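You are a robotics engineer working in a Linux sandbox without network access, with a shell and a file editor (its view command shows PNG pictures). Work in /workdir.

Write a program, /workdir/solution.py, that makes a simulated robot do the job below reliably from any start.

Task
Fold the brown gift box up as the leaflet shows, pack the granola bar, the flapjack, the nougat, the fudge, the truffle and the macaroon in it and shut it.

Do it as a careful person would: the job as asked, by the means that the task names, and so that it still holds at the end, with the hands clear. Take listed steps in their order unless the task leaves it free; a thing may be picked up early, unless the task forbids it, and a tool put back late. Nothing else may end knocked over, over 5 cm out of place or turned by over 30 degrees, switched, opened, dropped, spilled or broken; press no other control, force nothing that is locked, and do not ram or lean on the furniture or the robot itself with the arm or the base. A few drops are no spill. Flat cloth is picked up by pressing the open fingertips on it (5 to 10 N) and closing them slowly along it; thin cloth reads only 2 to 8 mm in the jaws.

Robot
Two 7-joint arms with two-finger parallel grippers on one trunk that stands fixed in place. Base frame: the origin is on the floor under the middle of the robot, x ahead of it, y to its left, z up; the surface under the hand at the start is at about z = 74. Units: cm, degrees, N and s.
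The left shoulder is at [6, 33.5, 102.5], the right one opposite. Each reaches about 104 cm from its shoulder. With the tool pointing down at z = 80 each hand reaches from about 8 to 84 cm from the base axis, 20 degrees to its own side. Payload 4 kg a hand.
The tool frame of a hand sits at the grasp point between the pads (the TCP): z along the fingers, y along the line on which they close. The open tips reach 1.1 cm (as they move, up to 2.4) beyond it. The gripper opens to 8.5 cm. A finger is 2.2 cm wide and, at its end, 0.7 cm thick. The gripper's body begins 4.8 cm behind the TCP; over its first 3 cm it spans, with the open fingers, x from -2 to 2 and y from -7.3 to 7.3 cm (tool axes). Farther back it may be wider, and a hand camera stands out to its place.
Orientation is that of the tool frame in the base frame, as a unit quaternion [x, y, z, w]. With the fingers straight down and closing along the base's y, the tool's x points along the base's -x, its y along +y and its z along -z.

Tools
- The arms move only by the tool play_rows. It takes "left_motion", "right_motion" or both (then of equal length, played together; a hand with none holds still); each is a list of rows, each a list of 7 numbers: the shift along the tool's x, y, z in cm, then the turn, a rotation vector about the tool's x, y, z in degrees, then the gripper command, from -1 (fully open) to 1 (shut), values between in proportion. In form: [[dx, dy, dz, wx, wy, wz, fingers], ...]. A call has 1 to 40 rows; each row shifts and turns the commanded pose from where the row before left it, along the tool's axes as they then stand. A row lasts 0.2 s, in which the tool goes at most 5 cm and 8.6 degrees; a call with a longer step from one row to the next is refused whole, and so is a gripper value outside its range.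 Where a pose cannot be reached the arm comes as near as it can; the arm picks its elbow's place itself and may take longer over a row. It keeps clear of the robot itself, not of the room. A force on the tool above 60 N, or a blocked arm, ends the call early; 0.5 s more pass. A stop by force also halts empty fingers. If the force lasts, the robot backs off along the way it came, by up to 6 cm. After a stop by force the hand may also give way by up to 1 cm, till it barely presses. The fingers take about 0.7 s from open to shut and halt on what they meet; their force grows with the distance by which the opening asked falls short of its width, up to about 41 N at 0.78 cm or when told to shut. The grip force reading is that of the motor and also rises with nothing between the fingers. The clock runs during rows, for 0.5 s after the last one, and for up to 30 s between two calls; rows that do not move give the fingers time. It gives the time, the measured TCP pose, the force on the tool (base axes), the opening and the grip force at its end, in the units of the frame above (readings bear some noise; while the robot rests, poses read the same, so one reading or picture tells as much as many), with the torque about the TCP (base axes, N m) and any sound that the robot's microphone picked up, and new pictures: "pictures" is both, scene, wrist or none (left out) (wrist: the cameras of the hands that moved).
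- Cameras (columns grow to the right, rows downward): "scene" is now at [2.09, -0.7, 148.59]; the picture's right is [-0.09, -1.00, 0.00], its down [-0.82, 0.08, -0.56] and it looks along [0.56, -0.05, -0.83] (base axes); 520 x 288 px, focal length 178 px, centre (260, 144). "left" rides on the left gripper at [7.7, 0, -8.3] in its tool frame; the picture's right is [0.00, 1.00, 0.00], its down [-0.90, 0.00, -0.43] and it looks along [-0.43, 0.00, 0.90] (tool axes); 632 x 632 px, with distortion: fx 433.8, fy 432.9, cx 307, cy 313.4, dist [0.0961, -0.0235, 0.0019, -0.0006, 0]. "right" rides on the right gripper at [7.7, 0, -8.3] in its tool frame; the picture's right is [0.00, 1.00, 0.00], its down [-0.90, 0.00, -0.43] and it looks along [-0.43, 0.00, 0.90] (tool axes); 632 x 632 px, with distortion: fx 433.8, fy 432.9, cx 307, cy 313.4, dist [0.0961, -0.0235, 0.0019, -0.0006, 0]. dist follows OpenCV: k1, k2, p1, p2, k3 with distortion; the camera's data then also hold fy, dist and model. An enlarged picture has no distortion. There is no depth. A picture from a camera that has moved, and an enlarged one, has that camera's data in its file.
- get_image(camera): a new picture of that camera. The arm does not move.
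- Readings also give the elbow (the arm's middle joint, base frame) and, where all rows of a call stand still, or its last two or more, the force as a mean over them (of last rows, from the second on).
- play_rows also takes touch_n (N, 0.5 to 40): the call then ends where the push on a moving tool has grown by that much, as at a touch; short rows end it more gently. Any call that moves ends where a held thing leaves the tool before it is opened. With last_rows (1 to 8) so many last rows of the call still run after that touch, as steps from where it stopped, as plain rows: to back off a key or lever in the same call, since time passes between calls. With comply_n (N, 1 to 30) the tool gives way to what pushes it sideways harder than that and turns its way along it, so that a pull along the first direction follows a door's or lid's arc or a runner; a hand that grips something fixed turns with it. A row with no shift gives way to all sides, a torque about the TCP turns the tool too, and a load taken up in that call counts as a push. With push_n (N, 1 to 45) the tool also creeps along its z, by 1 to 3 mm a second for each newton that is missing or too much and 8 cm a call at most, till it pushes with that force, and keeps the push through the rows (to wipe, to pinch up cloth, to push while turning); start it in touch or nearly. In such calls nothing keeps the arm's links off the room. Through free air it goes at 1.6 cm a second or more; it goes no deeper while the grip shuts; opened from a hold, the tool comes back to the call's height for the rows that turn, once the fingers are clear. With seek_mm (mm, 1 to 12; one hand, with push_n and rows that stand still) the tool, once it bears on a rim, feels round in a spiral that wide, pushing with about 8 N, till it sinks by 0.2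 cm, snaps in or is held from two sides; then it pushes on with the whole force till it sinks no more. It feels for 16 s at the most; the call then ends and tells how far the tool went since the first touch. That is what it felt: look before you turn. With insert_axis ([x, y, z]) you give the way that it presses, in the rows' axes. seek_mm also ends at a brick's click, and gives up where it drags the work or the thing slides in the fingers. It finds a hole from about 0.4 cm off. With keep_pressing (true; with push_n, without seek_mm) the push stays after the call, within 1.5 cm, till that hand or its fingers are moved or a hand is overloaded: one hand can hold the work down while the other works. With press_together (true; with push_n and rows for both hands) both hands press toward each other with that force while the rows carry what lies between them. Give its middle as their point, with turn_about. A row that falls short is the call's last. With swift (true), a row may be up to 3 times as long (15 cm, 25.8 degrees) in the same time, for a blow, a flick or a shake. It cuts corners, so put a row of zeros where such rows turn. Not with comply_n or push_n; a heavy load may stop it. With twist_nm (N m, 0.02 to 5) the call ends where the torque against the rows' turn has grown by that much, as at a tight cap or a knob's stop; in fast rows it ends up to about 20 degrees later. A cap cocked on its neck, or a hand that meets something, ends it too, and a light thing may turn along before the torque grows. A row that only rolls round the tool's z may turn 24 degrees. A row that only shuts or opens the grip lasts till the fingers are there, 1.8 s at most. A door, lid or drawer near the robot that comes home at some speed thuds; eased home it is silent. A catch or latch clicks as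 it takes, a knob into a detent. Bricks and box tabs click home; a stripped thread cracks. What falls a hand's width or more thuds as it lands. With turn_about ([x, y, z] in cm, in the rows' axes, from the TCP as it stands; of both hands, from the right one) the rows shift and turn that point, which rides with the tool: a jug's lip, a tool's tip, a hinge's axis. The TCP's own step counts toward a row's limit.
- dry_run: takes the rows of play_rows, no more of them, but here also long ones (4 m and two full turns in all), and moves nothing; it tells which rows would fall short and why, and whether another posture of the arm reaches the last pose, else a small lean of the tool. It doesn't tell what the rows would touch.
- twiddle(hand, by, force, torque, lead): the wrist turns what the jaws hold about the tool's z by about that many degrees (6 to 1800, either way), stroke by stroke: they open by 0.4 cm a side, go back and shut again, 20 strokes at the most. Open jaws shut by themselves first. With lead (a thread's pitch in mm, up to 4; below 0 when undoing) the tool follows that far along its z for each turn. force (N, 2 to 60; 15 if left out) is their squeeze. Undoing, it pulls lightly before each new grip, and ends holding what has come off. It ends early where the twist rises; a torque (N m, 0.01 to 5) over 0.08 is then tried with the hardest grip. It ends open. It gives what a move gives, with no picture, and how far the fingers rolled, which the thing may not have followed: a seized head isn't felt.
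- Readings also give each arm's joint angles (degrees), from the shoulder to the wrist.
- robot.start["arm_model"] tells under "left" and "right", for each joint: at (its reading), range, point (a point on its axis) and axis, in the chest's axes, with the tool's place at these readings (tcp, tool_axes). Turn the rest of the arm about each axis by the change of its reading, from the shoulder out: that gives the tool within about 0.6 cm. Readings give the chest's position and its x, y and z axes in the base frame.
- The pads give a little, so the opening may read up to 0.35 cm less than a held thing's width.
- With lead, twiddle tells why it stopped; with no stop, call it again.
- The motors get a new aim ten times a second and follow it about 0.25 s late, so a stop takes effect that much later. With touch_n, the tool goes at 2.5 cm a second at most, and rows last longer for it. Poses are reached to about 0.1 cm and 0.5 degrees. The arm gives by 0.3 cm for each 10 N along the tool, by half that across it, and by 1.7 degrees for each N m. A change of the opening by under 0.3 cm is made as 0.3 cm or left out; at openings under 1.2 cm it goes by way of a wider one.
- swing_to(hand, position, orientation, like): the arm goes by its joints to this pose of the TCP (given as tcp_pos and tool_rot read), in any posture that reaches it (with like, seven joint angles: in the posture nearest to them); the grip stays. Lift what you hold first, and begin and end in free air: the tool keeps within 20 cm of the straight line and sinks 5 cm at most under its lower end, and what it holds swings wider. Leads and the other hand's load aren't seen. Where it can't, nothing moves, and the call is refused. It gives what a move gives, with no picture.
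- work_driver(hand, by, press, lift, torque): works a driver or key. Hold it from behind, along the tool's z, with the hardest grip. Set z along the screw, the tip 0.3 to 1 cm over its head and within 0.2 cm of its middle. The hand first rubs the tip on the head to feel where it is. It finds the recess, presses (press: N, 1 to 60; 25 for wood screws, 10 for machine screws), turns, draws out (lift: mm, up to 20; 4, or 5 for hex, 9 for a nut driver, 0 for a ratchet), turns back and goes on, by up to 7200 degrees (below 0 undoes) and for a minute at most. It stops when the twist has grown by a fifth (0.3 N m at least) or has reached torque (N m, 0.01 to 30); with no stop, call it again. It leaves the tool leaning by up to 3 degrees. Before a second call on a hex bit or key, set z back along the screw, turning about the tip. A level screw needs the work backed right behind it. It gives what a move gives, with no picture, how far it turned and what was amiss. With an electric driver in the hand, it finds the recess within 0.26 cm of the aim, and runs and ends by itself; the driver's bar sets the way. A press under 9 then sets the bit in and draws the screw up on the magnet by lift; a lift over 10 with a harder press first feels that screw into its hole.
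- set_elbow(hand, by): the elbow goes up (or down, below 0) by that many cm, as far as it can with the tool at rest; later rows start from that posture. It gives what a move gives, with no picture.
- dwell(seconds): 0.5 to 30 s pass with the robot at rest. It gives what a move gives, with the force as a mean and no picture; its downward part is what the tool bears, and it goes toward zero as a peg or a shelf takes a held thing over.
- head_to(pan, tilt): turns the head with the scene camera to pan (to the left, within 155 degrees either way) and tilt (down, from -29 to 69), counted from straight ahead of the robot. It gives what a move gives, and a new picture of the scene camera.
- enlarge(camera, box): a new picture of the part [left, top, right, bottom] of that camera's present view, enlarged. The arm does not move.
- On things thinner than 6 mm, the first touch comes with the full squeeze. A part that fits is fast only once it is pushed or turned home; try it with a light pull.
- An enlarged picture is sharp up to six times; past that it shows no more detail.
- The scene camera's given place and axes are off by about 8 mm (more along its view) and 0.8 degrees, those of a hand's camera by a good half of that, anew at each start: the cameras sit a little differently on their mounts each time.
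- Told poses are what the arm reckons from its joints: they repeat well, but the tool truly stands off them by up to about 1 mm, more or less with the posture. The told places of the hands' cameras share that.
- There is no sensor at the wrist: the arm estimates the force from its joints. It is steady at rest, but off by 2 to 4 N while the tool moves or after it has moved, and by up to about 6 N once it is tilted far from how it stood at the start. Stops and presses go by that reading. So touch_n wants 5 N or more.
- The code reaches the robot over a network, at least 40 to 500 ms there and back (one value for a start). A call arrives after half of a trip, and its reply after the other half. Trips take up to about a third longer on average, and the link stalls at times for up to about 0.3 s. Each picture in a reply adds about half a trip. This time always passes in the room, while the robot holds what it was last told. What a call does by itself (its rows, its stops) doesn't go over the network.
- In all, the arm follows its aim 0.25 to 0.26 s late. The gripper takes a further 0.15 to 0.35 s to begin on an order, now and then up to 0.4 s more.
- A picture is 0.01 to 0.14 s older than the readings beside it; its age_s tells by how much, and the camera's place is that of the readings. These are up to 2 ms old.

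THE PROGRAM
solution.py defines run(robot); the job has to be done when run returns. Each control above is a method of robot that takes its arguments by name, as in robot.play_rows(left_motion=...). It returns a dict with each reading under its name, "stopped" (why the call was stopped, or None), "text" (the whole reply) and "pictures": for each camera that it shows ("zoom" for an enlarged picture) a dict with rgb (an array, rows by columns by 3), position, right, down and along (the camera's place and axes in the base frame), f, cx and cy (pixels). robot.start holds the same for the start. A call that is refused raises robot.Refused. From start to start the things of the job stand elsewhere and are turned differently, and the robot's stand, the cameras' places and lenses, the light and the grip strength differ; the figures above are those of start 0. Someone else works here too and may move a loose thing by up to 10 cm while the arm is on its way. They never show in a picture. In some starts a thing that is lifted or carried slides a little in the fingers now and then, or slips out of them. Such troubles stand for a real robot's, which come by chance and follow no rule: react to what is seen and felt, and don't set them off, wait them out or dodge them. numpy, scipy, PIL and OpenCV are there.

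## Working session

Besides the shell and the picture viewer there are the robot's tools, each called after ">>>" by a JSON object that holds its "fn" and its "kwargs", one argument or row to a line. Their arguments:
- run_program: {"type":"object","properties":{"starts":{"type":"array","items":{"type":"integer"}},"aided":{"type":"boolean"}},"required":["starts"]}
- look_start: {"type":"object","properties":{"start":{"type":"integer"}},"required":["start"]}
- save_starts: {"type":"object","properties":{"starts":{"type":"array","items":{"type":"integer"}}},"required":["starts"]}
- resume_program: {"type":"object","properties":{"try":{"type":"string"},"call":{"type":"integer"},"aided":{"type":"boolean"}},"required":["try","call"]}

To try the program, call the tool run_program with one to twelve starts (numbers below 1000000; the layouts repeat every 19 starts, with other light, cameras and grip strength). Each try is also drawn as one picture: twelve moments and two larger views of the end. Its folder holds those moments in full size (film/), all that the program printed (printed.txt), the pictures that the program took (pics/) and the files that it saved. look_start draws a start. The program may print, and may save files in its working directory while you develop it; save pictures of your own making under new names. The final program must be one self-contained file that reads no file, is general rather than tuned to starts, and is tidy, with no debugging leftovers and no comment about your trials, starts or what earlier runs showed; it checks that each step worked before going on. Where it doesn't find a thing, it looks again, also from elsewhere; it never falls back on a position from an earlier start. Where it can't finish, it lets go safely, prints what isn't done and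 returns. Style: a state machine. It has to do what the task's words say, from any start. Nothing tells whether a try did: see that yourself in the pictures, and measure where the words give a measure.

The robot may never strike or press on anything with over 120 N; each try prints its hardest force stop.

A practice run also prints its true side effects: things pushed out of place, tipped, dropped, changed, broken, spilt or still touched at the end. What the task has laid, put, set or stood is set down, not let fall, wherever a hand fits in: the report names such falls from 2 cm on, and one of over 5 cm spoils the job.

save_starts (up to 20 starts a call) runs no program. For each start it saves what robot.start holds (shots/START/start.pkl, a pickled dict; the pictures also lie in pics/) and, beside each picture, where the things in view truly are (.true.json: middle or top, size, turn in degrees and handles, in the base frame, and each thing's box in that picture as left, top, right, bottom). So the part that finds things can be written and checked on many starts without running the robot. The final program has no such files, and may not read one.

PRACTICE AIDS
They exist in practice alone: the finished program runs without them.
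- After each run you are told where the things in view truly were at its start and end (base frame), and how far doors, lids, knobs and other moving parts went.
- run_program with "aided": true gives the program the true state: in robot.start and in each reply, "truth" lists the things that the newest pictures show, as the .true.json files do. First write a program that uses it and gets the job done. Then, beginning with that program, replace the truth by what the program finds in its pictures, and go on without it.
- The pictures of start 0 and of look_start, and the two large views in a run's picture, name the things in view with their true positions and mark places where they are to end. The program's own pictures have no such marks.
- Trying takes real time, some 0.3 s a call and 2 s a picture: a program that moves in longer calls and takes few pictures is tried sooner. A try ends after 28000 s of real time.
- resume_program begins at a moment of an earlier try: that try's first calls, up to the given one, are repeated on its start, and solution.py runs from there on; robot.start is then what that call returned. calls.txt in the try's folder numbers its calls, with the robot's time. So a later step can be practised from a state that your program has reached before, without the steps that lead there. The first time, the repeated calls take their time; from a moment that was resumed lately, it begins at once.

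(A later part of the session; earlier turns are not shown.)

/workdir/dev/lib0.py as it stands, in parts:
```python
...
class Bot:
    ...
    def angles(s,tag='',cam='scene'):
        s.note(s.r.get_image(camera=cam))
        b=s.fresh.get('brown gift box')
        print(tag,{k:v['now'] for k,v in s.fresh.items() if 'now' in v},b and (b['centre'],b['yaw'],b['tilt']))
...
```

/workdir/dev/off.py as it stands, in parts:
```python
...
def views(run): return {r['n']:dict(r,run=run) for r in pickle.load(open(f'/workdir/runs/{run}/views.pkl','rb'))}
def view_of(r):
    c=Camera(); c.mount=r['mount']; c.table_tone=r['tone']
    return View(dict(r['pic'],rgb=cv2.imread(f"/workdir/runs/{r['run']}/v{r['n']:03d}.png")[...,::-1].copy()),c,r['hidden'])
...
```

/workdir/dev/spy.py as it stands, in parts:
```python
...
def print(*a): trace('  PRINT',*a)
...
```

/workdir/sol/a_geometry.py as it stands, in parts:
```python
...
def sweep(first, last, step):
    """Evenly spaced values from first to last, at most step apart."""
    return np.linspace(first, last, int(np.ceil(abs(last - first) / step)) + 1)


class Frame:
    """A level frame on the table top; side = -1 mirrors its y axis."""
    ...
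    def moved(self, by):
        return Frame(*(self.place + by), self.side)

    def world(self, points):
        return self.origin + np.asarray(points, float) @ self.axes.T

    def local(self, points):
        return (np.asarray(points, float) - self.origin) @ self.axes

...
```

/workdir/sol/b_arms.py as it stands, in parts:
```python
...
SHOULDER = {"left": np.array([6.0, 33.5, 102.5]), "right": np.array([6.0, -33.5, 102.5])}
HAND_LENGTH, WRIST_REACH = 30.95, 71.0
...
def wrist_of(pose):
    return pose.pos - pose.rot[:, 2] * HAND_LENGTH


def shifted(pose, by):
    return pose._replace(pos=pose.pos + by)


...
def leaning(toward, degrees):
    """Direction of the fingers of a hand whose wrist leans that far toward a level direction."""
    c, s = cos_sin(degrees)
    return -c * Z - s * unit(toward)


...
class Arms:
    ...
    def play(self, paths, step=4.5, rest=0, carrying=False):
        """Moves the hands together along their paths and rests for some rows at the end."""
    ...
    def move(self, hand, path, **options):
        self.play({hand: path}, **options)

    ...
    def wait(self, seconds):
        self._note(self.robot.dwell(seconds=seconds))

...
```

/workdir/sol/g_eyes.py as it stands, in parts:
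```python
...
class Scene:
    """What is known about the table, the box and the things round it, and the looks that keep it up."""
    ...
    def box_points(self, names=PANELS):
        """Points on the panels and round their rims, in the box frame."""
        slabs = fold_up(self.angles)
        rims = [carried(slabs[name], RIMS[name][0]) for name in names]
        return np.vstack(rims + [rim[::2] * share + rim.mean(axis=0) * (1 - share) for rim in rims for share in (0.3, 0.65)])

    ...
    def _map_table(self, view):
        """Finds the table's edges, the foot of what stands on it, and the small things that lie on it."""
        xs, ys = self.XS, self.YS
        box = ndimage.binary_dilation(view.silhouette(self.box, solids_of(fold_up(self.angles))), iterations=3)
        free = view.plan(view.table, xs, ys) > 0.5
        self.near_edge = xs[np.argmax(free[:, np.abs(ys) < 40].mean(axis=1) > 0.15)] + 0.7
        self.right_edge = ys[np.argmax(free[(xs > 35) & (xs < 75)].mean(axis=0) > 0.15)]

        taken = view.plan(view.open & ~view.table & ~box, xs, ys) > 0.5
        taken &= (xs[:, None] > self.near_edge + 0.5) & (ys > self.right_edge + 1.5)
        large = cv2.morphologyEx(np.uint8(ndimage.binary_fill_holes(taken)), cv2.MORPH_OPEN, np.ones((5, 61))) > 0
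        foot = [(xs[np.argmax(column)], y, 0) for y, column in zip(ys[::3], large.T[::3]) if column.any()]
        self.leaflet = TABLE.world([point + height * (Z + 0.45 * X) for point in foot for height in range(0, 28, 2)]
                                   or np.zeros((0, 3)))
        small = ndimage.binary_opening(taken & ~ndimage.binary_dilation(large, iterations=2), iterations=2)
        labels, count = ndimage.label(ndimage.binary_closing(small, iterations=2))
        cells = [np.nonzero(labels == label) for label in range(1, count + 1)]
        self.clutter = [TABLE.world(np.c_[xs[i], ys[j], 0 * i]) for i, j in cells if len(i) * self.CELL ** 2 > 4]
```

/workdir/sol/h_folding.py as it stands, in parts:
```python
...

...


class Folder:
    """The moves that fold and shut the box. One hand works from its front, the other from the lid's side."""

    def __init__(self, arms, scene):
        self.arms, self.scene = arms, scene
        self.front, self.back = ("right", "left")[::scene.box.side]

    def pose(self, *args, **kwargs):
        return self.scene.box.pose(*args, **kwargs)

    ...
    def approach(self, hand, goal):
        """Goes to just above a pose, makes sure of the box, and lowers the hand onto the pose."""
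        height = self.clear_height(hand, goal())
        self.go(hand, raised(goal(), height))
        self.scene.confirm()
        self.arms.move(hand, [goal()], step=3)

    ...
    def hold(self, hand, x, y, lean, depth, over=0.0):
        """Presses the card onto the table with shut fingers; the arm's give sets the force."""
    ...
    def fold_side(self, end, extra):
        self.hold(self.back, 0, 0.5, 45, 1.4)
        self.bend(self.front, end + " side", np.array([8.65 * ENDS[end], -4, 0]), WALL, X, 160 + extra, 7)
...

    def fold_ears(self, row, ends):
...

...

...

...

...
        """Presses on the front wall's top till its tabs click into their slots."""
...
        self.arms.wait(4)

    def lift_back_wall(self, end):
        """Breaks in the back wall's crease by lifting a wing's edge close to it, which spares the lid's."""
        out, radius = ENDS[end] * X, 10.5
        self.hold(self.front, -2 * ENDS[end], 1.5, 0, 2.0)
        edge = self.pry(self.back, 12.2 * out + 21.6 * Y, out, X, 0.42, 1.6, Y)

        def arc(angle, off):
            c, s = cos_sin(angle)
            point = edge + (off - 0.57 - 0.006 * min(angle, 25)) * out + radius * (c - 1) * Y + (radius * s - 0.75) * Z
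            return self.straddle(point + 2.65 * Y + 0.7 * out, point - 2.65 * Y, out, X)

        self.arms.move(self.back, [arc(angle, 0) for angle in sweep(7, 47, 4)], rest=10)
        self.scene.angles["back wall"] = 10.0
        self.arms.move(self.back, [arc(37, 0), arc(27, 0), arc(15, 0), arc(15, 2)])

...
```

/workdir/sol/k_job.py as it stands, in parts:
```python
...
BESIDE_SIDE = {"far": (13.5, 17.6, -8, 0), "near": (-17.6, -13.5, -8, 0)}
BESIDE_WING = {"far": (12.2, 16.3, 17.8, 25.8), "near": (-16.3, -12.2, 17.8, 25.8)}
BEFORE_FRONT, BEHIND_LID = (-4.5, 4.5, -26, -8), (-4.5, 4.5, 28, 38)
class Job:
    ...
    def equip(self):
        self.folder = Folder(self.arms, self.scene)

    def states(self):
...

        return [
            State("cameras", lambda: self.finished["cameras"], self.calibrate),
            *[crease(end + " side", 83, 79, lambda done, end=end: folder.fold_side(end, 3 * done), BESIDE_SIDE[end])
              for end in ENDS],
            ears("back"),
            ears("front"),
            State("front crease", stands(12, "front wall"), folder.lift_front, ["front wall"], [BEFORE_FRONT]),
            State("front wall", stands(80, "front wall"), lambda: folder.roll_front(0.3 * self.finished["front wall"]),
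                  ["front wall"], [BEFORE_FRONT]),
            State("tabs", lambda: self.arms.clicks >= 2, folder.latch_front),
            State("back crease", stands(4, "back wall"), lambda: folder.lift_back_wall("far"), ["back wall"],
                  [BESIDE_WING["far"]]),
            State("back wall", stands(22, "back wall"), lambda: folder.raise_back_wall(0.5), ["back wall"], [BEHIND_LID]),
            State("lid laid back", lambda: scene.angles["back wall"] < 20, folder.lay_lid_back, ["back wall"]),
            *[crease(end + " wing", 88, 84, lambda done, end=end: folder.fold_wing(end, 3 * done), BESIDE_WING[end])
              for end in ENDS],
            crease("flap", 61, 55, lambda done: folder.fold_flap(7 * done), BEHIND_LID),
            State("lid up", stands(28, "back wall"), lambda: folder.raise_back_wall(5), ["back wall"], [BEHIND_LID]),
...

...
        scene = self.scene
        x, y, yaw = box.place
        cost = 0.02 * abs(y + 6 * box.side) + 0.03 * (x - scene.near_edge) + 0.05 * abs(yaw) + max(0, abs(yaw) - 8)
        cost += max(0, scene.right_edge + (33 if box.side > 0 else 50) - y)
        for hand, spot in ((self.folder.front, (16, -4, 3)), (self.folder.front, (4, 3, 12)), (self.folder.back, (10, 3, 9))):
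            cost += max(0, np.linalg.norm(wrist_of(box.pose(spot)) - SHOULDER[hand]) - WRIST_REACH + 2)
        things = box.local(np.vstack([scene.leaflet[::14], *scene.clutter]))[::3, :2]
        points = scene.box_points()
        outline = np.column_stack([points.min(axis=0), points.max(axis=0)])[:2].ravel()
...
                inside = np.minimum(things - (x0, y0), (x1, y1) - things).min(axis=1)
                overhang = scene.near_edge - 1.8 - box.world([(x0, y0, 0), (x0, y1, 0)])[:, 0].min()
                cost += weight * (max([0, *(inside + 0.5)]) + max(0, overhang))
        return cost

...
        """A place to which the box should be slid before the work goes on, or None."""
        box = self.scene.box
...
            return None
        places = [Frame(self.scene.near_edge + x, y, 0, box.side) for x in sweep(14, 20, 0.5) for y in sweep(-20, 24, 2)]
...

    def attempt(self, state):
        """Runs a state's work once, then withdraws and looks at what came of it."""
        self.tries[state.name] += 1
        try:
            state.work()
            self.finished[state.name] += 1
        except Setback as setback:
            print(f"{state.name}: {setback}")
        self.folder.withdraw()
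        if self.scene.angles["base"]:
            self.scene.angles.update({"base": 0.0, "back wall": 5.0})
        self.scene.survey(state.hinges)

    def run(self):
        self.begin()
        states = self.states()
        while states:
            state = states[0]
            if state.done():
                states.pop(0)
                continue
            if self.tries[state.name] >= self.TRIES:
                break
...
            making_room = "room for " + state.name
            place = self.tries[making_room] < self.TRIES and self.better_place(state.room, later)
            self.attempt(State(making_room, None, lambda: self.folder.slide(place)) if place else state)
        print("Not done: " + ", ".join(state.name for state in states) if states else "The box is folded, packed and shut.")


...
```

View /workdir/tmp/a.png

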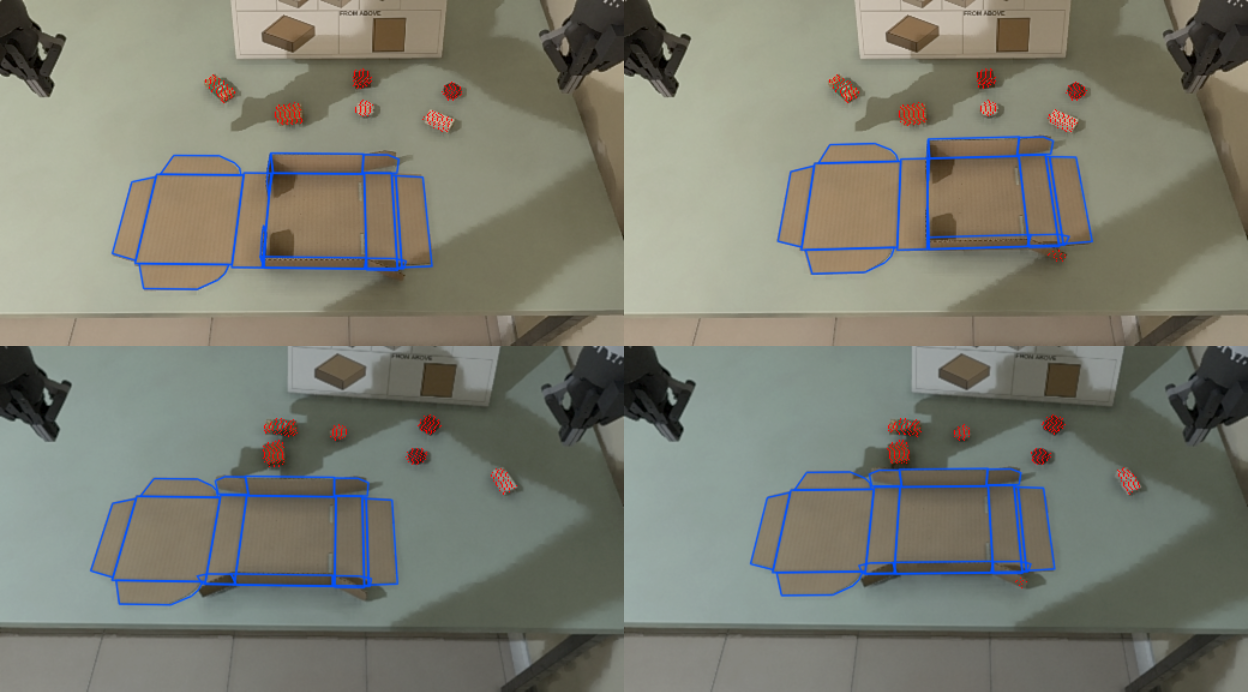

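```bash
cd /workdir && cat > dev/ed.py <<'E'
def sub(f,old,new):
    f='/workdir/'+f; s=open(f).read(); assert s.count(old)==1,(s.count(old),old[:60]); open(f,'w').write(s.replace(old,new))
def between(f,a,b,new):
    f='/workdir/'+f; s=open(f).read(); assert s.count(a)==1,(s.count(a),a); i=s.index(a); j=s.index(b,i+1) if b else len(s); open(f,'w').write(s[:i]+new+s[j:])
E
python3 - <<'E'
exec(open('/workdir/dev/ed.py').read())
between('sol/h_folding.py','    def roll_front(self):','    def lift_back_wall','''    def at_front(self, *points, lean=0.0):
        """Poses of the shut hand at distances before the box's middle and at heights."""
        return [self.pose((0, -y, z), along=leaning(Y, lean)) for y, z in points]

    def unroll_front(self):
        """Irons out a wall that has sprung back half rolled, so that it can be stood up again."""
        self.approach(self.front, lambda: self.pose((0, -3.5, 2.5)))
        self.scene.angles.update({"front wall": 15.0, "wall top": 10.0, "inner wall": 18.0})
        self.arms.move(self.front, self.at_front((9, 2.5), (12.5, 2), (15.5, 2), (17, 0.2)), step=0.6)
        self.arms.wait(6)

    def roll_front(self, extra):
        """Stands the front wall up, rolls it over the ears, and pushes the inner wall home and down."""
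        arms, front, back, path = self.arms, self.front, self.back, self.at_front
        self.hold(back, 0, 5, 45, 1.7)
        if self.scene.angles["inner wall"] > 25:
            self.unroll_front()
        self.approach(front, lambda: self.pose((0, -21.5, 1.5)))
        arms.move(front, path(*[(9.55 + 10.15 * c, 10.15 * s - 1.6) for c, s in map(cos_sin, sweep(20, 90, 7))]), step=1.5)
        self.scene.angles.update({"front wall": 52.0, "wall top": 38.0, "inner wall": 62.0})
        # Levered over the ears by its free edge, the inner wall bends enough for its tabs to clear the base.
        arms.move(front, path((7.5, 8.3), (6.3, 7.5), (5, 6.9), (3.6, 6.3), (2.8, 5.5), (2.8, 4.4)), step=0.6, rest=4)
        arms.move(front, path((3.4, 3.9), (3.9, 3.5), (4.2, 2.8)) + path((4.7, 2.2), (5.5, 2), (6.6, 2), lean=8), step=0.15)
        holding = arms.aim[back]
        arms.play({front: path((7.7 + extra, 2), lean=8), back: [shifted(holding, self.scene.box.axes @ Y * (0.8 + extra))]},
                  step=0.15, rest=4)
        arms.move(front, path((7.6 + extra, 1.6), (7.6 + extra, -0.2), lean=4), step=0.15, rest=8)
        if arms.clicks:
            self.scene.angles.update(ROLLED)
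        arms.play({front: path((5.4, 1.3), (4.2, 2.2), (4.2, 8), lean=4), back: [holding]}, step=0.5)

    def latch_front(self):
        """Presses on the front wall's top till its tabs click into their slots."""
        self.scene.angles.update(ROLLED)
        self.approach(self.front, lambda: self.pose((0, -7.3, 6)))
        self.arms.move(self.front, self.at_front((7.3, 4.1)), step=0.25)
        self.arms.wait(4)

''')
sub('sol/h_folding.py','class Folder:','ROLLED = {"front wall": 89.5, "wall top": 82.0, "inner wall": 97.0}\n\n\nclass Folder:')
sub('sol/h_folding.py','''160 + extra, 7)
''','''160 + extra, 7)
        self.scene.angles.update({f"{end} {row} ear": -17.0 for row in ("front", "back")})
''')
sub('sol/k_job.py','''folder.roll_front, ["front wall"], [BEFORE_FRONT]),''','''lambda: folder.roll_front(0.3 * self.finished["front wall"]),
                  ["front wall"], [BEFORE_FRONT]),''')
sub('sol/k_job.py','''lambda: folder.latch_front(self.finished["tabs"])''','folder.latch_front')
between('sol/k_job.py','    def awkwardness','    def attempt','''    def awkwardness(self, box, rooms, later=()):
        """What speaks against a place of the box for work that needs room now, and other room later."""
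        scene = self.scene
        x, y, yaw = box.place
        cost = 0.02 * abs(y + 6 * box.side) + 0.03 * (x - scene.near_edge) + 0.05 * abs(yaw) + max(0, abs(yaw) - 8)
        cost += max(0, scene.right_edge + (33 if box.side > 0 else 50) - y)
        for hand, spot in ((self.folder.front, (16, -4, 3)), (self.folder.front, (4, 3, 12)), (self.folder.back, (10, 3, 9))):
            cost += max(0, np.linalg.norm(wrist_of(box.pose(spot)) - SHOULDER[hand]) - WRIST_REACH + 2)
        things = box.local(np.vstack([scene.leaflet[::14], *scene.clutter]))[::3, :2]
        points = scene.box_points()
        outline = np.column_stack([points.min(axis=0), points.max(axis=0)])[:2].ravel()
        for weight, areas in ((0.5, [outline]), (4, rooms), (0.7, later)):
            for x0, x1, y0, y1 in areas:
                inside = np.minimum(things - (x0, y0), (x1, y1) - things).min(axis=1)
                overhang = scene.near_edge - 1.8 - box.world([(x0, y0, 0), (x0, y1, 0)])[:, 0].min()
                cost += weight * (max([0, *(inside + 0.5)]) + max(0, overhang))
        return cost

    def better_place(self, rooms, later):
        """A place to which the box should be slid before the work goes on, or None."""
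        box = self.scene.box
        now = self.awkwardness(box, rooms)
        if now < 1.5:
            return None
        places = [Frame(self.scene.near_edge + x, y, 0, box.side) for x in sweep(14, 20, 0.5) for y in sweep(-20, 24, 2)]
        best = min(places, key=lambda place: 0.03 * np.linalg.norm(place.origin - box.origin)
                   + sum(self.awkwardness(place.moved((by, 0, 0)), rooms, later) for by in (-0.5, 0.5)))
        return best if now > self.awkwardness(best, rooms) + 0.8 else None

''')
sub('sol/k_job.py','''            rooms = list(dict.fromkeys(room for later in states for room in later.room))
''','''            later = {room for other in states for room in other.room}
''')
sub('sol/k_job.py','self.better_place(rooms)','self.better_place(state.room, later)')
sub('sol/g_eyes.py','self.CELL ** 2 > 2]','self.CELL ** 2 > 4]')
E
dev/mk; python3 - <<'E'
exec(open('/workdir/dev/off.py').read())
V=views('036_start10'); r=V[90]; r2=V[91]
class A: pass
j=Job.__new__(Job); sc=j.scene=Scene(None,None); sc.box=Frame(*r2['box']); sc.angles=r2['angles']; sc._map_table(view_of(r)); j.arms=None; j.equip()
t=time.time(); p=j.better_place([BESIDE_SIDE['far']],[BEHIND_LID,BEFORE_FRONT,*BESIDE_WING.values()]); print(p and p.place,time.time()-t)
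E
```

```text
None 0.0013360977172851562
```

>>> {"fn": "run_program", "kwargs": {
  "starts": [0,4,8,9,14,17],
  "aided": true
}}

```text
start 0: the program ran to its end; ended at 559 s after 292 calls; force stops 0; side effects: none; picture: runs/042_start0/film.png
truly, at the start (base frame, cm): brown gift box middle [45.6, -4.4, 74.1], turned 13.0 degrees; granola bar middle [62.2, 20.0, 74.8], turned -64.0 degrees; brown gift box inside top [45.5, -4.2, 74.3], turned 13.0 degrees; flapjack middle [66.6, 5.4, 74.9], turned 64.0 degrees; nougat middle [67.0, -13.9, 75.0], turned -178.0 degrees; fudge middle [70.9, -20.9, 75.0], turned -83.0 degrees; truffle middle [69.5, -6.0, 75.1], turned 135.0 degrees; macaroon middle [63.3, -19.9, 75.1], turned -180.0 degrees; brown gift box inner wall middle [49.2, -20.0, 74.1], turned to 0.0 degrees (shut 90.0, open 0.0); brown gift box wall top middle [48.6, -17.4, 74.1], turned to -0.0 degrees (shut 90.0, open 0.0); brown gift box front wall middle [48.0, -14.7, 74.1], turned to -0.0 degrees (shut 90.0, open 0.0); brown gift box lid middle [41.0, 15.7, 74.1], turned to 0.0 degrees (shut 90.0, open 0.0); brown gift box back wall middle [43.2, 5.9, 74.1], turned to -0.0 degrees (shut 90.0, open 0.0); brown gift box right front ear middle [58.8, -12.4, 74.1], turned to -0.0 degrees (shut 90.0, open 0.0); brown gift box right lid wing middle [50.7, 18.3, 74.1], turned to 0.0 degrees (shut 90.0, open 0.0); brown gift box right back ear middle [54.0, 8.3, 74.1], turned to 0.0 degrees (shut 90.0, open 0.0)
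truly, at the end (base frame, cm): brown gift box middle [44.7, -10.6, 74.2], turned -1.0 degrees; granola bar middle [62.2, 20.0, 74.8], turned -64.0 degrees; brown gift box inside top [44.7, -10.4, 74.3], turned -1.0 degrees; flapjack middle [66.6, 5.4, 74.9], turned 64.0 degrees; nougat middle [67.0, -13.9, 75.0], turned -178.0 degrees; fudge middle [70.9, -20.9, 75.0], turned -83.0 degrees; truffle middle [69.5, -6.0, 75.1], turned 135.0 degrees; macaroon middle [63.3, -19.9, 75.1], turned -180.0 degrees; brown gift box wall top middle [44.6, -18.4, 79.0], turned to 83.5 degrees (shut 90.0, open 0.0); brown gift box front wall middle [44.6, -18.8, 76.6], turned to 89.4 degrees (shut 90.0, open 0.0); brown gift box inner wall middle [44.6, -18.1, 76.7], turned to 95.6 degrees (shut 90.0, open 0.0); brown gift box lid flap middle [44.6, -17.6, 76.8], turned to 87.5 degrees (shut 90.0, open 0.0); brown gift box right front ear middle [50.4, -18.5, 76.6], turned to 89.6 degrees (shut 90.0, open 0.0); brown gift box lid middle [44.7, -9.9, 78.9], turned to 92.4 degrees (shut 90.0, open 0.0); brown gift box right lid wing middle [52.8, -10.3, 77.0], turned to 93.1 degrees (shut 90.0, open 0.0); brown gift box right side middle [53.4, -10.7, 76.6], turned to 89.3 degrees (shut 90.0, open 0.0)
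truly, parts that move: brown gift box inner wall turns from 90 (shut) to 0 (open) degrees: 0 at the start, 0 to 119.7 on the way, 95.6 at the end; brown gift box wall top turns from 90 (shut) to 0 (open) degrees: -0 at the start, -0 to 83.6 on the way, 83.5 at the end; brown gift box front wall turns from 90 (shut) to 0 (open) degrees: -0 at the start, -0 to 92.3 on the way, 89.4 at the end; brown gift box lid turns from 90 (shut) to 0 (open) degrees: 0 at the start, -1.3 to 92.4 on the way, 92.4 at the end; brown gift box back wall turns from 90 (shut) to 0 (open) degrees: -0 at the start, -0 to 90.5 on the way, 88.3 at the end; brown gift box right front ear turns from 90 (shut) to 0 (open) degrees: -0 at the start, -27.9 to 151.8 on the way, 89.6 at the end; brown gift box right lid wing turns from 90 (shut) to 0 (open) degrees: 0 at the start, 0 to 158.2 on the way, 93.1 at the end; brown gift box right back ear turns from 90 (shut) to 0 (open) degrees: 0 at the start, -27.9 to 147.6 on the way, 89.5 at the end

start 4: the program ran to its end; ended at 614 s after 307 calls; force stops 0; side effects: none; picture: runs/042_start4/film.png
truly, at the start (base frame, cm): brown gift box middle [47.1, -8.3, 74.1], turned 157.0 degrees; granola bar middle [58.8, 11.8, 74.8], turned -86.0 degrees; brown gift box inside top [47.1, -8.4, 74.3], turned 157.0 degrees; flapjack middle [73.7, 13.1, 74.9], turned -173.0 degrees; nougat middle [75.3, 19.7, 75.0], turned -87.0 degrees; fudge middle [77.3, -14.9, 75.0], turned 88.0 degrees; truffle middle [69.5, -22.2, 75.1], turned 122.0 degrees; macaroon middle [74.5, -6.3, 75.1], turned -172.0 degrees; brown gift box left back ear middle [53.2, -22.3, 74.1], turned to 0.0 degrees (shut 90.0, open 0.0); brown gift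 box left lid wing middle [48.2, -31.5, 74.1], turned to 0.0 degrees (shut 90.0, open 0.0); brown gift box back wall middle [43.0, -18.0, 74.1], turned to -0.0 degrees (shut 90.0, open 0.0); brown gift box lid middle [39.0, -27.3, 74.1], turned to -0.0 degrees (shut 90.0, open 0.0); brown gift box left side middle [57.3, -12.6, 74.1], turned to -0.0 degrees (shut 90.0, open 0.0); brown gift box lid flap middle [35.3, -36.1, 74.1], turned to 0.0 degrees (shut 90.0, open 0.0); brown gift box right back ear middle [32.8, -13.6, 74.1], turned to 0.0 degrees (shut 90.0, open 0.0); brown gift box right lid wing middle [29.7, -23.6, 74.1], turned to 0.0 degrees (shut 90.0, open 0.0)
truly, at the end (base frame, cm): brown gift box middle [47.5, 4.2, 74.1], turned 180.0 degrees; granola bar middle [60.8, 20.7, 74.8], turned -134.0 degrees; brown gift box inside top [47.5, 4.0, 74.3], turned 180.0 degrees; flapjack middle [73.7, 13.1, 74.9], turned -173.0 degrees; nougat middle [75.3, 19.7, 75.0], turned -87.0 degrees; fudge middle [77.3, -14.9, 75.0], turned 88.0 degrees; truffle middle [69.5, -22.2, 75.1], turned 122.0 degrees; macaroon middle [74.5, -6.3, 75.1], turned -172.0 degrees; brown gift box wall top middle [47.5, 12.0, 79.0], turned to 80.0 degrees (shut 90.0, open 0.0); brown gift box front wall middle [47.5, 12.4, 76.6], turned to 89.5 degrees (shut 90.0, open 0.0); brown gift box right front ear middle [41.8, 12.0, 76.6], turned to 89.6 degrees (shut 90.0, open 0.0); brown gift box inner wall middle [47.5, 11.7, 76.7], turned to 99.0 degrees (shut 90.0, open 0.0); brown gift box lid flap middle [47.5, 11.2, 76.7], turned to 86.2 degrees (shut 90.0, open 0.0); brown gift box back wall middle [47.5, -4.1, 76.6], turned to 87.7 degrees (shut 90.0, open 0.0); brown gift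 box left front ear middle [53.3, 12.0, 76.6], turned to 89.6 degrees (shut 90.0, open 0.0); brown gift box right back ear middle [41.5, -3.7, 76.6], turned to 89.4 degrees (shut 90.0, open 0.0)
truly, parts that move: brown gift box left back ear turns from 90 (shut) to 0 (open) degrees: 0 at the start, -27.8 to 146.9 on the way, 89.4 at the end; brown gift box left lid wing turns from 90 (shut) to 0 (open) degrees: 0 at the start, 0 to 156 on the way, 91.8 at the end; brown gift box back wall turns from 90 (shut) to 0 (open) degrees: -0 at the start, -0 to 90.5 on the way, 87.7 at the end; brown gift box lid turns from 90 (shut) to 0 (open) degrees: -0 at the start, -2.9 to 93.6 on the way, 93.6 at the end; brown gift box left side turns from 90 (shut) to 0 (open) degrees: -0 at the start, -0 to 146.2 on the way, 89.4 at the end; brown gift box lid flap turns from 90 (shut) to 0 (open) degrees: 0 at the start, 0 to 114.6 on the way, 86.2 at the end; brown gift box right back ear turns from 90 (shut) to 0 (open) degrees: 0 at the start, -34.2 to 153.3 on the way, 89.4 at the end; brown gift box right lid wing turns from 90 (shut) to 0 (open) degrees: 0 at the start, 0 to 155.8 on the way, 91.7 at the end

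start 8: the program ran to its end; ended at 1409 s after 776 calls; force stops 0; side effects: none; picture: runs/042_start8/film.png
truly, at the start (base frame, cm): brown gift box middle [42.7, -3.0, 74.1], turned 37.0 degrees; granola bar middle [64.6, 14.4, 74.8], turned -170.0 degrees; brown gift box inside top [42.6, -2.9, 74.3], turned 37.0 degrees; flapjack middle [65.5, 6.2, 74.9], turned 164.0 degrees; nougat middle [59.1, -31.6, 75.0], turned -38.0 degrees; fudge middle [72.5, -11.9, 75.0], turned 14.0 degrees; truffle middle [64.5, -24.0, 75.1], turned 159.0 degrees; macaroon middle [58.7, -21.0, 75.1], turned 91.0 degrees; brown gift box inner wall middle [52.4, -15.7, 74.1], turned to -0.0 degrees (shut 90.0, open 0.0); brown gift box left front ear middle [40.4, -18.3, 74.1], turned to -0.0 degrees (shut 90.0, open 0.0); brown gift box wall top middle [50.8, -13.6, 74.1], turned to -0.0 degrees (shut 90.0, open 0.0); brown gift box front wall middle [49.1, -11.4, 74.1], turned to -0.0 degrees (shut 90.0, open 0.0); brown gift box right back ear middle [45.1, 12.1, 74.1], turned to 0.0 degrees (shut 90.0, open 0.0); brown gift box right side middle [51.5, 3.7, 74.1], turned to 0.0 degrees (shut 90.0, open 0.0); brown gift box right lid wing middle [37.9, 19.7, 74.1], turned to 0.0 degrees (shut 90.0, open 0.0); brown gift box left side middle [33.9, -9.7, 74.1], turned to 0.0 degrees (shut 90.0, open 0.0)
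truly, at the end (base frame, cm): granola bar middle [64.6, 14.4, 74.8], turned -170.0 degrees; brown gift box inside top [42.4, -6.1, 74.3], turned 8.0 degrees; flapjack middle [65.5, 6.2, 74.9], turned 164.0 degrees; nougat middle [59.1, -31.6, 75.0], turned -38.0 degrees; fudge middle [72.5, -11.9, 75.0], turned 14.0 degrees; truffle middle [64.5, -24.0, 75.1], turned 159.0 degrees; macaroon middle [58.7, -21.0, 75.1], turned 91.0 degrees; brown gift box wall top middle [43.5, -14.0, 79.0], turned to 80.8 degrees (shut 90.0, open 0.0); brown gift box front wall middle [43.5, -14.3, 76.6], turned to 89.5 degrees (shut 90.0, open 0.0); brown gift box inner wall middle [43.4, -13.6, 76.7], turned to 98.2 degrees (shut 90.0, open 0.0); brown gift box lid flap middle [43.4, -13.2, 76.7], turned to 86.0 degrees (shut 90.0, open 0.0); brown gift box lid middle [42.3, -5.5, 78.8], turned to 93.7 degrees (shut 90.0, open 0.0); brown gift box left lid wing middle [34.2, -6.9, 76.9], turned to 90.7 degrees (shut 90.0, open 0.0); brown gift box left side middle [33.8, -7.4, 76.6], turned to 89.4 degrees (shut 90.0, open 0.0); brown gift box right lid wing middle [50.4, -4.7, 76.9], turned to 91.8 degrees (shut 90.0, open 0.0); brown gift box right side middle [51.0, -5.0, 76.6], turned to 89.4 degrees (shut 90.0, open 0.0)
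truly, parts that move: brown gift box inner wall turns from 90 (shut) to 0 (open) degrees: -0 at the start, -0 to 121.4 on the way, 98.2 at the end; brown gift box left front ear turns from 90 (shut) to 0 (open) degrees: -0 at the start, -60.1 to 157.4 on the way, 89.6 at the end; brown gift box wall top turns from 90 (shut) to 0 (open) degrees: -0 at the start, -0 to 81.3 on the way, 80.8 at the end; brown gift box front wall turns from 90 (shut) to 0 (open) degrees: -0 at the start, -0 to 91.8 on the way, 89.5 at the end; brown gift box right back ear turns from 90 (shut) to 0 (open) degrees: 0 at the start, -25.3 to 147.9 on the way, 89.4 at the end; brown gift box right side turns from 90 (shut) to 0 (open) degrees: 0 at the start, 0 to 145.3 on the way, 89.4 at the end; brown gift box right lid wing turns from 90 (shut) to 0 (open) degrees: 0 at the start, 0 to 156.3 on the way, 91.8 at the end; brown gift box left side turns from 90 (shut) to 0 (open) degrees: 0 at the start, 0 to 155.1 on the way, 89.4 at the end

start 9: the program ran to its end; ended at 664 s after 284 calls; force stops 0; side effects: none; picture: runs/042_start9/film.png
truly, at the start (base frame, cm): brown gift box middle [39.9, -2.8, 74.1], turned 2.0 degrees; granola bar middle [65.5, 21.9, 74.8], turned 134.0 degrees; brown gift box inside top [39.9, -2.6, 74.3], turned 2.0 degrees; flapjack middle [58.9, 7.9, 74.9], turned 7.0 degrees; nougat middle [57.1, -19.9, 75.0], turned 150.0 degrees; fudge middle [67.4, -6.0, 75.0], turned 7.0 degrees; truffle middle [64.5, -23.3, 75.1], turned 149.0 degrees; macaroon middle [60.0, -6.2, 75.1], turned 59.0 degrees; brown gift box back wall middle [39.6, 7.8, 74.1], turned to -0.0 degrees (shut 90.0, open 0.0); brown gift box lid middle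 [39.3, 17.8, 74.1], turned to 0.0 degrees (shut 90.0, open 0.0); brown gift box right lid wing middle [49.3, 18.4, 74.1], turned to 0.0 degrees (shut 90.0, open 0.0); brown gift box right back ear middle [50.6, 8.0, 74.1], turned to 0.0 degrees (shut 90.0, open 0.0); brown gift box inner wall middle [40.3, -18.8, 74.1], turned to 0.0 degrees (shut 90.0, open 0.0); brown gift box wall top middle [40.3, -16.1, 74.1], turned to -0.0 degrees (shut 90.0, open 0.0); brown gift box lid flap middle [39.0, 27.4, 74.1], turned to 0.0 degrees (shut 90.0, open 0.0); brown gift box left lid wing middle [29.2, 17.9, 74.1], turned to 0.0 degrees (shut 90.0, open 0.0)
truly, at the end (base frame, cm): brown gift box middle [39.7, -3.1, 74.2], turned 0.0 degrees; granola bar middle [65.5, 21.9, 74.8], turned 134.0 degrees; flapjack middle [58.9, 7.9, 74.9], turned 7.0 degrees; nougat middle [57.1, -19.9, 75.0], turned 150.0 degrees; fudge middle [67.4, -6.0, 75.0], turned 7.0 degrees; truffle middle [64.5, -23.3, 75.1], turned 149.0 degrees; macaroon middle [60.0, -6.2, 75.1], turned 59.0 degrees; brown gift box wall top middle [39.7, -10.9, 79.0], turned to 80.3 degrees (shut 90.0, open 0.0); brown gift box front wall middle [39.7, -11.3, 76.6], turned to 89.5 degrees (shut 90.0, open 0.0); brown gift box inner wall middle [39.7, -10.6, 76.7], turned to 98.7 degrees (shut 90.0, open 0.0); brown gift box lid flap middle [39.7, -10.1, 76.7], turned to 86.0 degrees (shut 90.0, open 0.0); brown gift box lid middle [39.7, -2.4, 78.8], turned to 93.7 degrees (shut 90.0, open 0.0); brown gift box right side middle [48.4, -3.1, 76.6], turned to 89.4 degrees (shut 90.0, open 0.0); brown gift box right lid wing middle [47.8, -2.7, 76.9], turned to 92.7 degrees (shut 90.0, open 0.0); brown gift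 box left lid wing middle [31.6, -2.6, 76.9], turned to 92.5 degrees (shut 90.0, open 0.0); brown gift box left side middle [31.0, -3.1, 76.6], turned to 89.5 degrees (shut 90.0, open 0.0)
truly, parts that move: brown gift box back wall turns from 90 (shut) to 0 (open) degrees: -0 at the start, -0 to 90.5 on the way, 87.5 at the end; brown gift box lid turns from 90 (shut) to 0 (open) degrees: 0 at the start, -0.8 to 93.7 on the way, 93.7 at the end; brown gift box right lid wing turns from 90 (shut) to 0 (open) degrees: 0 at the start, 0 to 157 on the way, 92.7 at the end; brown gift box right back ear turns from 90 (shut) to 0 (open) degrees: 0 at the start, -28.9 to 149.3 on the way, 89.4 at the end; brown gift box inner wall turns from 90 (shut) to 0 (open) degrees: 0 at the start, 0 to 121.6 on the way, 98.7 at the end; brown gift box wall top turns from 90 (shut) to 0 (open) degrees: -0 at the start, -0 to 80.7 on the way, 80.3 at the end; brown gift box lid flap turns from 90 (shut) to 0 (open) degrees: 0 at the start, 0 to 115.9 on the way, 86 at the end; brown gift box left lid wing turns from 90 (shut) to 0 (open) degrees: 0 at the start, 0 to 156.7 on the way, 92.5 at the end

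start 14: the program ran to its end; ended at 581 s after 291 calls; force stops 0; side effects: none; picture: runs/042_start14/film.png
truly, at the start (base frame, cm): brown gift box middle [46.7, -3.3, 74.1], turned -174.0 degrees; granola bar middle [60.5, 17.6, 74.8], turned -135.0 degrees; brown gift box inside top [46.7, -3.5, 74.3], turned -174.0 degrees; flapjack middle [69.1, 14.8, 74.9], turned -3.0 degrees; nougat middle [66.0, -16.9, 75.0], turned 130.0 degrees; fudge middle [68.4, 6.7, 75.0], turned 86.0 degrees; truffle middle [68.7, -2.4, 75.1], turned 14.0 degrees; macaroon middle [74.2, -31.6, 75.1], turned 136.0 degrees; brown gift box right lid wing middle [38.7, -25.1, 74.1], turned to 0.0 degrees (shut 90.0, open 0.0); brown gift box right back ear middle [36.7, -14.8, 74.1], turned to 0.0 degrees (shut 90.0, open 0.0); brown gift box inner wall middle [45.2, 12.6, 74.1], turned to 0.0 degrees (shut 90.0, open 0.0); brown gift box lid middle [48.7, -23.8, 74.1], turned to 0.0 degrees (shut 90.0, open 0.0); brown gift box back wall middle [47.7, -13.8, 74.1], turned to -0.0 degrees (shut 90.0, open 0.0); brown gift box wall top middle [45.4, 10.0, 74.1], turned to -0.0 degrees (shut 90.0, open 0.0); brown gift box front wall middle [45.7, 7.2, 74.1], turned to -0.0 degrees (shut 90.0, open 0.0); brown gift box right front ear middle [34.7, 6.3, 74.1], turned to -0.0 degrees (shut 90.0, open 0.0)
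truly, at the end (base frame, cm): brown gift box middle [44.4, -1.0, 74.1], turned -178.0 degrees; granola bar middle [55.2, 19.0, 74.8], turned -137.0 degrees; brown gift box inside top [44.4, -1.1, 74.3], turned -178.0 degrees; flapjack middle [69.1, 14.8, 74.9], turned -3.0 degrees; nougat middle [66.0, -16.9, 75.0], turned 130.0 degrees; fudge middle [68.4, 6.7, 75.0], turned 86.0 degrees; truffle middle [68.7, -2.4, 75.1], turned 14.0 degrees; macaroon middle [74.2, -31.6, 75.1], turned 136.0 degrees; brown gift box lid flap middle [45.5, -31.0, 77.1], turned to 1.3 degrees (shut 90.0, open 0.0); brown gift box left lid wing middle [53.2, -21.2, 77.7], turned to 92.8 degrees (shut 90.0, open 0.0); brown gift box lid middle [45.1, -21.5, 75.8], turned to -0.5 degrees (shut 90.0, open 0.0); brown gift box right lid wing middle [35.1, -22.1, 75.8], turned to 0.0 degrees (shut 90.0, open 0.0); brown gift box back wall middle [44.7, -11.5, 74.5], turned to 7.9 degrees (shut 90.0, open 0.0); brown gift box right back ear middle [38.6, -9.0, 76.6], turned to 90.4 degrees (shut 90.0, open 0.0); brown gift box left back ear middle [50.6, -8.7, 76.6], turned to 87.0 degrees (shut 90.0, open 0.0); brown gift box wall top middle [44.1, 6.9, 79.0], turned to 79.6 degrees (shut 90.0, open 0.0)
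truly, parts that move: brown gift box right lid wing turns from 90 (shut) to 0 (open) degrees: 0 at the start, 0 to 0.1 on the way, 0 at the end; brown gift box right back ear turns from 90 (shut) to 0 (open) degrees: 0 at the start, -42.7 to 154.6 on the way, 90.4 at the end; brown gift box inner wall turns from 90 (shut) to 0 (open) degrees: 0 at the start, 0 to 120.2 on the way, 99.4 at the end; brown gift box lid turns from 90 (shut) to 0 (open) degrees: 0 at the start, -1.3 to 0 on the way, -0.5 at the end; brown gift box back wall turns from 90 (shut) to 0 (open) degrees: -0 at the start, -0 to 37 on the way, 7.9 at the end; brown gift box wall top turns from 90 (shut) to 0 (open) degrees: -0 at the start, -0 to 80.3 on the way, 79.6 at the end; brown gift box front wall turns from 90 (shut) to 0 (open) degrees: -0 at the start, -0 to 91.9 on the way, 89.5 at the end; brown gift box right front ear turns from 90 (shut) to 0 (open) degrees: -0 at the start, -42.8 to 152 on the way, 89.6 at the end

start 17: the program ran to its end; ended at 680 s after 283 calls; force stops 1, the hardest at 73 N; side effects: none; picture: runs/042_start17/film.png
truly, at the start (base frame, cm): brown gift box middle [60.1, 1.0, 74.1], turned -17.0 degrees; granola bar middle [80.0, -17.1, 74.8], turned -2.0 degrees; brown gift box inside top [60.1, 1.1, 74.3], turned -17.0 degrees; flapjack middle [79.6, -1.5, 74.9], turned 173.0 degrees; nougat middle [71.1, -25.1, 75.0], turned -90.0 degrees; fudge middle [78.9, -10.0, 75.0], turned -110.0 degrees; truffle middle [60.3, -26.7, 75.1], turned 48.0 degrees; macaroon middle [69.4, -31.8, 75.1], turned 90.0 degrees; brown gift box left back ear middle [52.5, 14.2, 74.1], turned to 0.0 degrees (shut 90.0, open 0.0); brown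 gift box left lid wing middle [56.4, 23.9, 74.1], turned to 0.0 degrees (shut 90.0, open 0.0); brown gift box left side middle [49.4, 4.1, 74.1], turned to 0.0 degrees (shut 90.0, open 0.0); brown gift box back wall middle [63.1, 11.1, 74.1], turned to -0.0 degrees (shut 90.0, open 0.0); brown gift box lid middle [65.9, 20.8, 74.1], turned to 0.0 degrees (shut 90.0, open 0.0); brown gift box left front ear middle [46.4, -6.2, 74.1], turned to -0.0 degrees (shut 90.0, open 0.0); brown gift box lid flap middle [68.7, 30.0, 74.1], turned to 0.0 degrees (shut 90.0, open 0.0); brown gift box right back ear middle [73.6, 7.9, 74.1], turned to 0.0 degrees (shut 90.0, open 0.0)
truly, at the end (base frame, cm): brown gift box middle [47.2, 4.5, 74.2], turned -1.0 degrees; granola bar middle [80.0, -17.1, 74.8], turned -2.0 degrees; brown gift box inside top [47.2, 4.6, 74.3], turned -1.0 degrees; flapjack middle [79.6, -1.5, 74.9], turned 173.0 degrees; nougat middle [71.1, -25.1, 75.0], turned -90.0 degrees; fudge middle [78.9, -10.0, 75.0], turned -110.0 degrees; truffle middle [60.3, -26.7, 75.1], turned 48.0 degrees; macaroon middle [69.4, -31.8, 75.1], turned 90.0 degrees; brown gift box lid flap middle [48.0, 34.7, 74.2], turned to 0.0 degrees (shut 90.0, open 0.0); brown gift box lid middle [47.7, 25.1, 74.2], turned to -0.4 degrees (shut 90.0, open 0.0); brown gift box left lid wing middle [37.7, 25.6, 74.2], turned to 0.0 degrees (shut 90.0, open 0.0); brown gift box inner wall middle [46.9, -10.9, 76.9], turned to 14.5 degrees (shut 90.0, open 0.0); brown gift box right lid wing middle [57.8, 25.2, 74.2], turned to 0.0 degrees (shut 90.0, open 0.0); brown gift box wall top middle [46.9, -8.7, 75.3], turned to 10.2 degrees (shut 90.0, open 0.0); brown gift box back wall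 middle [47.5, 15.0, 74.2], turned to 0.3 degrees (shut 90.0, open 0.0); brown gift box left back ear middle [41.4, 12.5, 76.7], turned to 88.0 degrees (shut 90.0, open 0.0)
truly, parts that move: brown gift box left back ear turns from 90 (shut) to 0 (open) degrees: 0 at the start, -36 to 151.1 on the way, 88 at the end; brown gift box left lid wing turns from 90 (shut) to 0 (open) degrees: 0 at the start, 0 to 0 on the way, 0 at the end; brown gift box left side turns from 90 (shut) to 0 (open) degrees: 0 at the start, 0 to 148.6 on the way, 87.7 at the end; brown gift box back wall turns from 90 (shut) to 0 (open) degrees: -0 at the start, -0 to 0.4 on the way, 0.3 at the end; brown gift box lid turns from 90 (shut) to 0 (open) degrees: 0 at the start, -0.4 to 0 on the way, -0.4 at the end; brown gift box left front ear turns from 90 (shut) to 0 (open) degrees: -0 at the start, -36 to 154.8 on the way, 89.7 at the end; brown gift box lid flap turns from 90 (shut) to 0 (open) degrees: 0 at the start, 0 to 0 on the way, 0 at the end; brown gift box right back ear turns from 90 (shut) to 0 (open) degrees: 0 at the start, -25.4 to 148.3 on the way, 86.2 at the end
```

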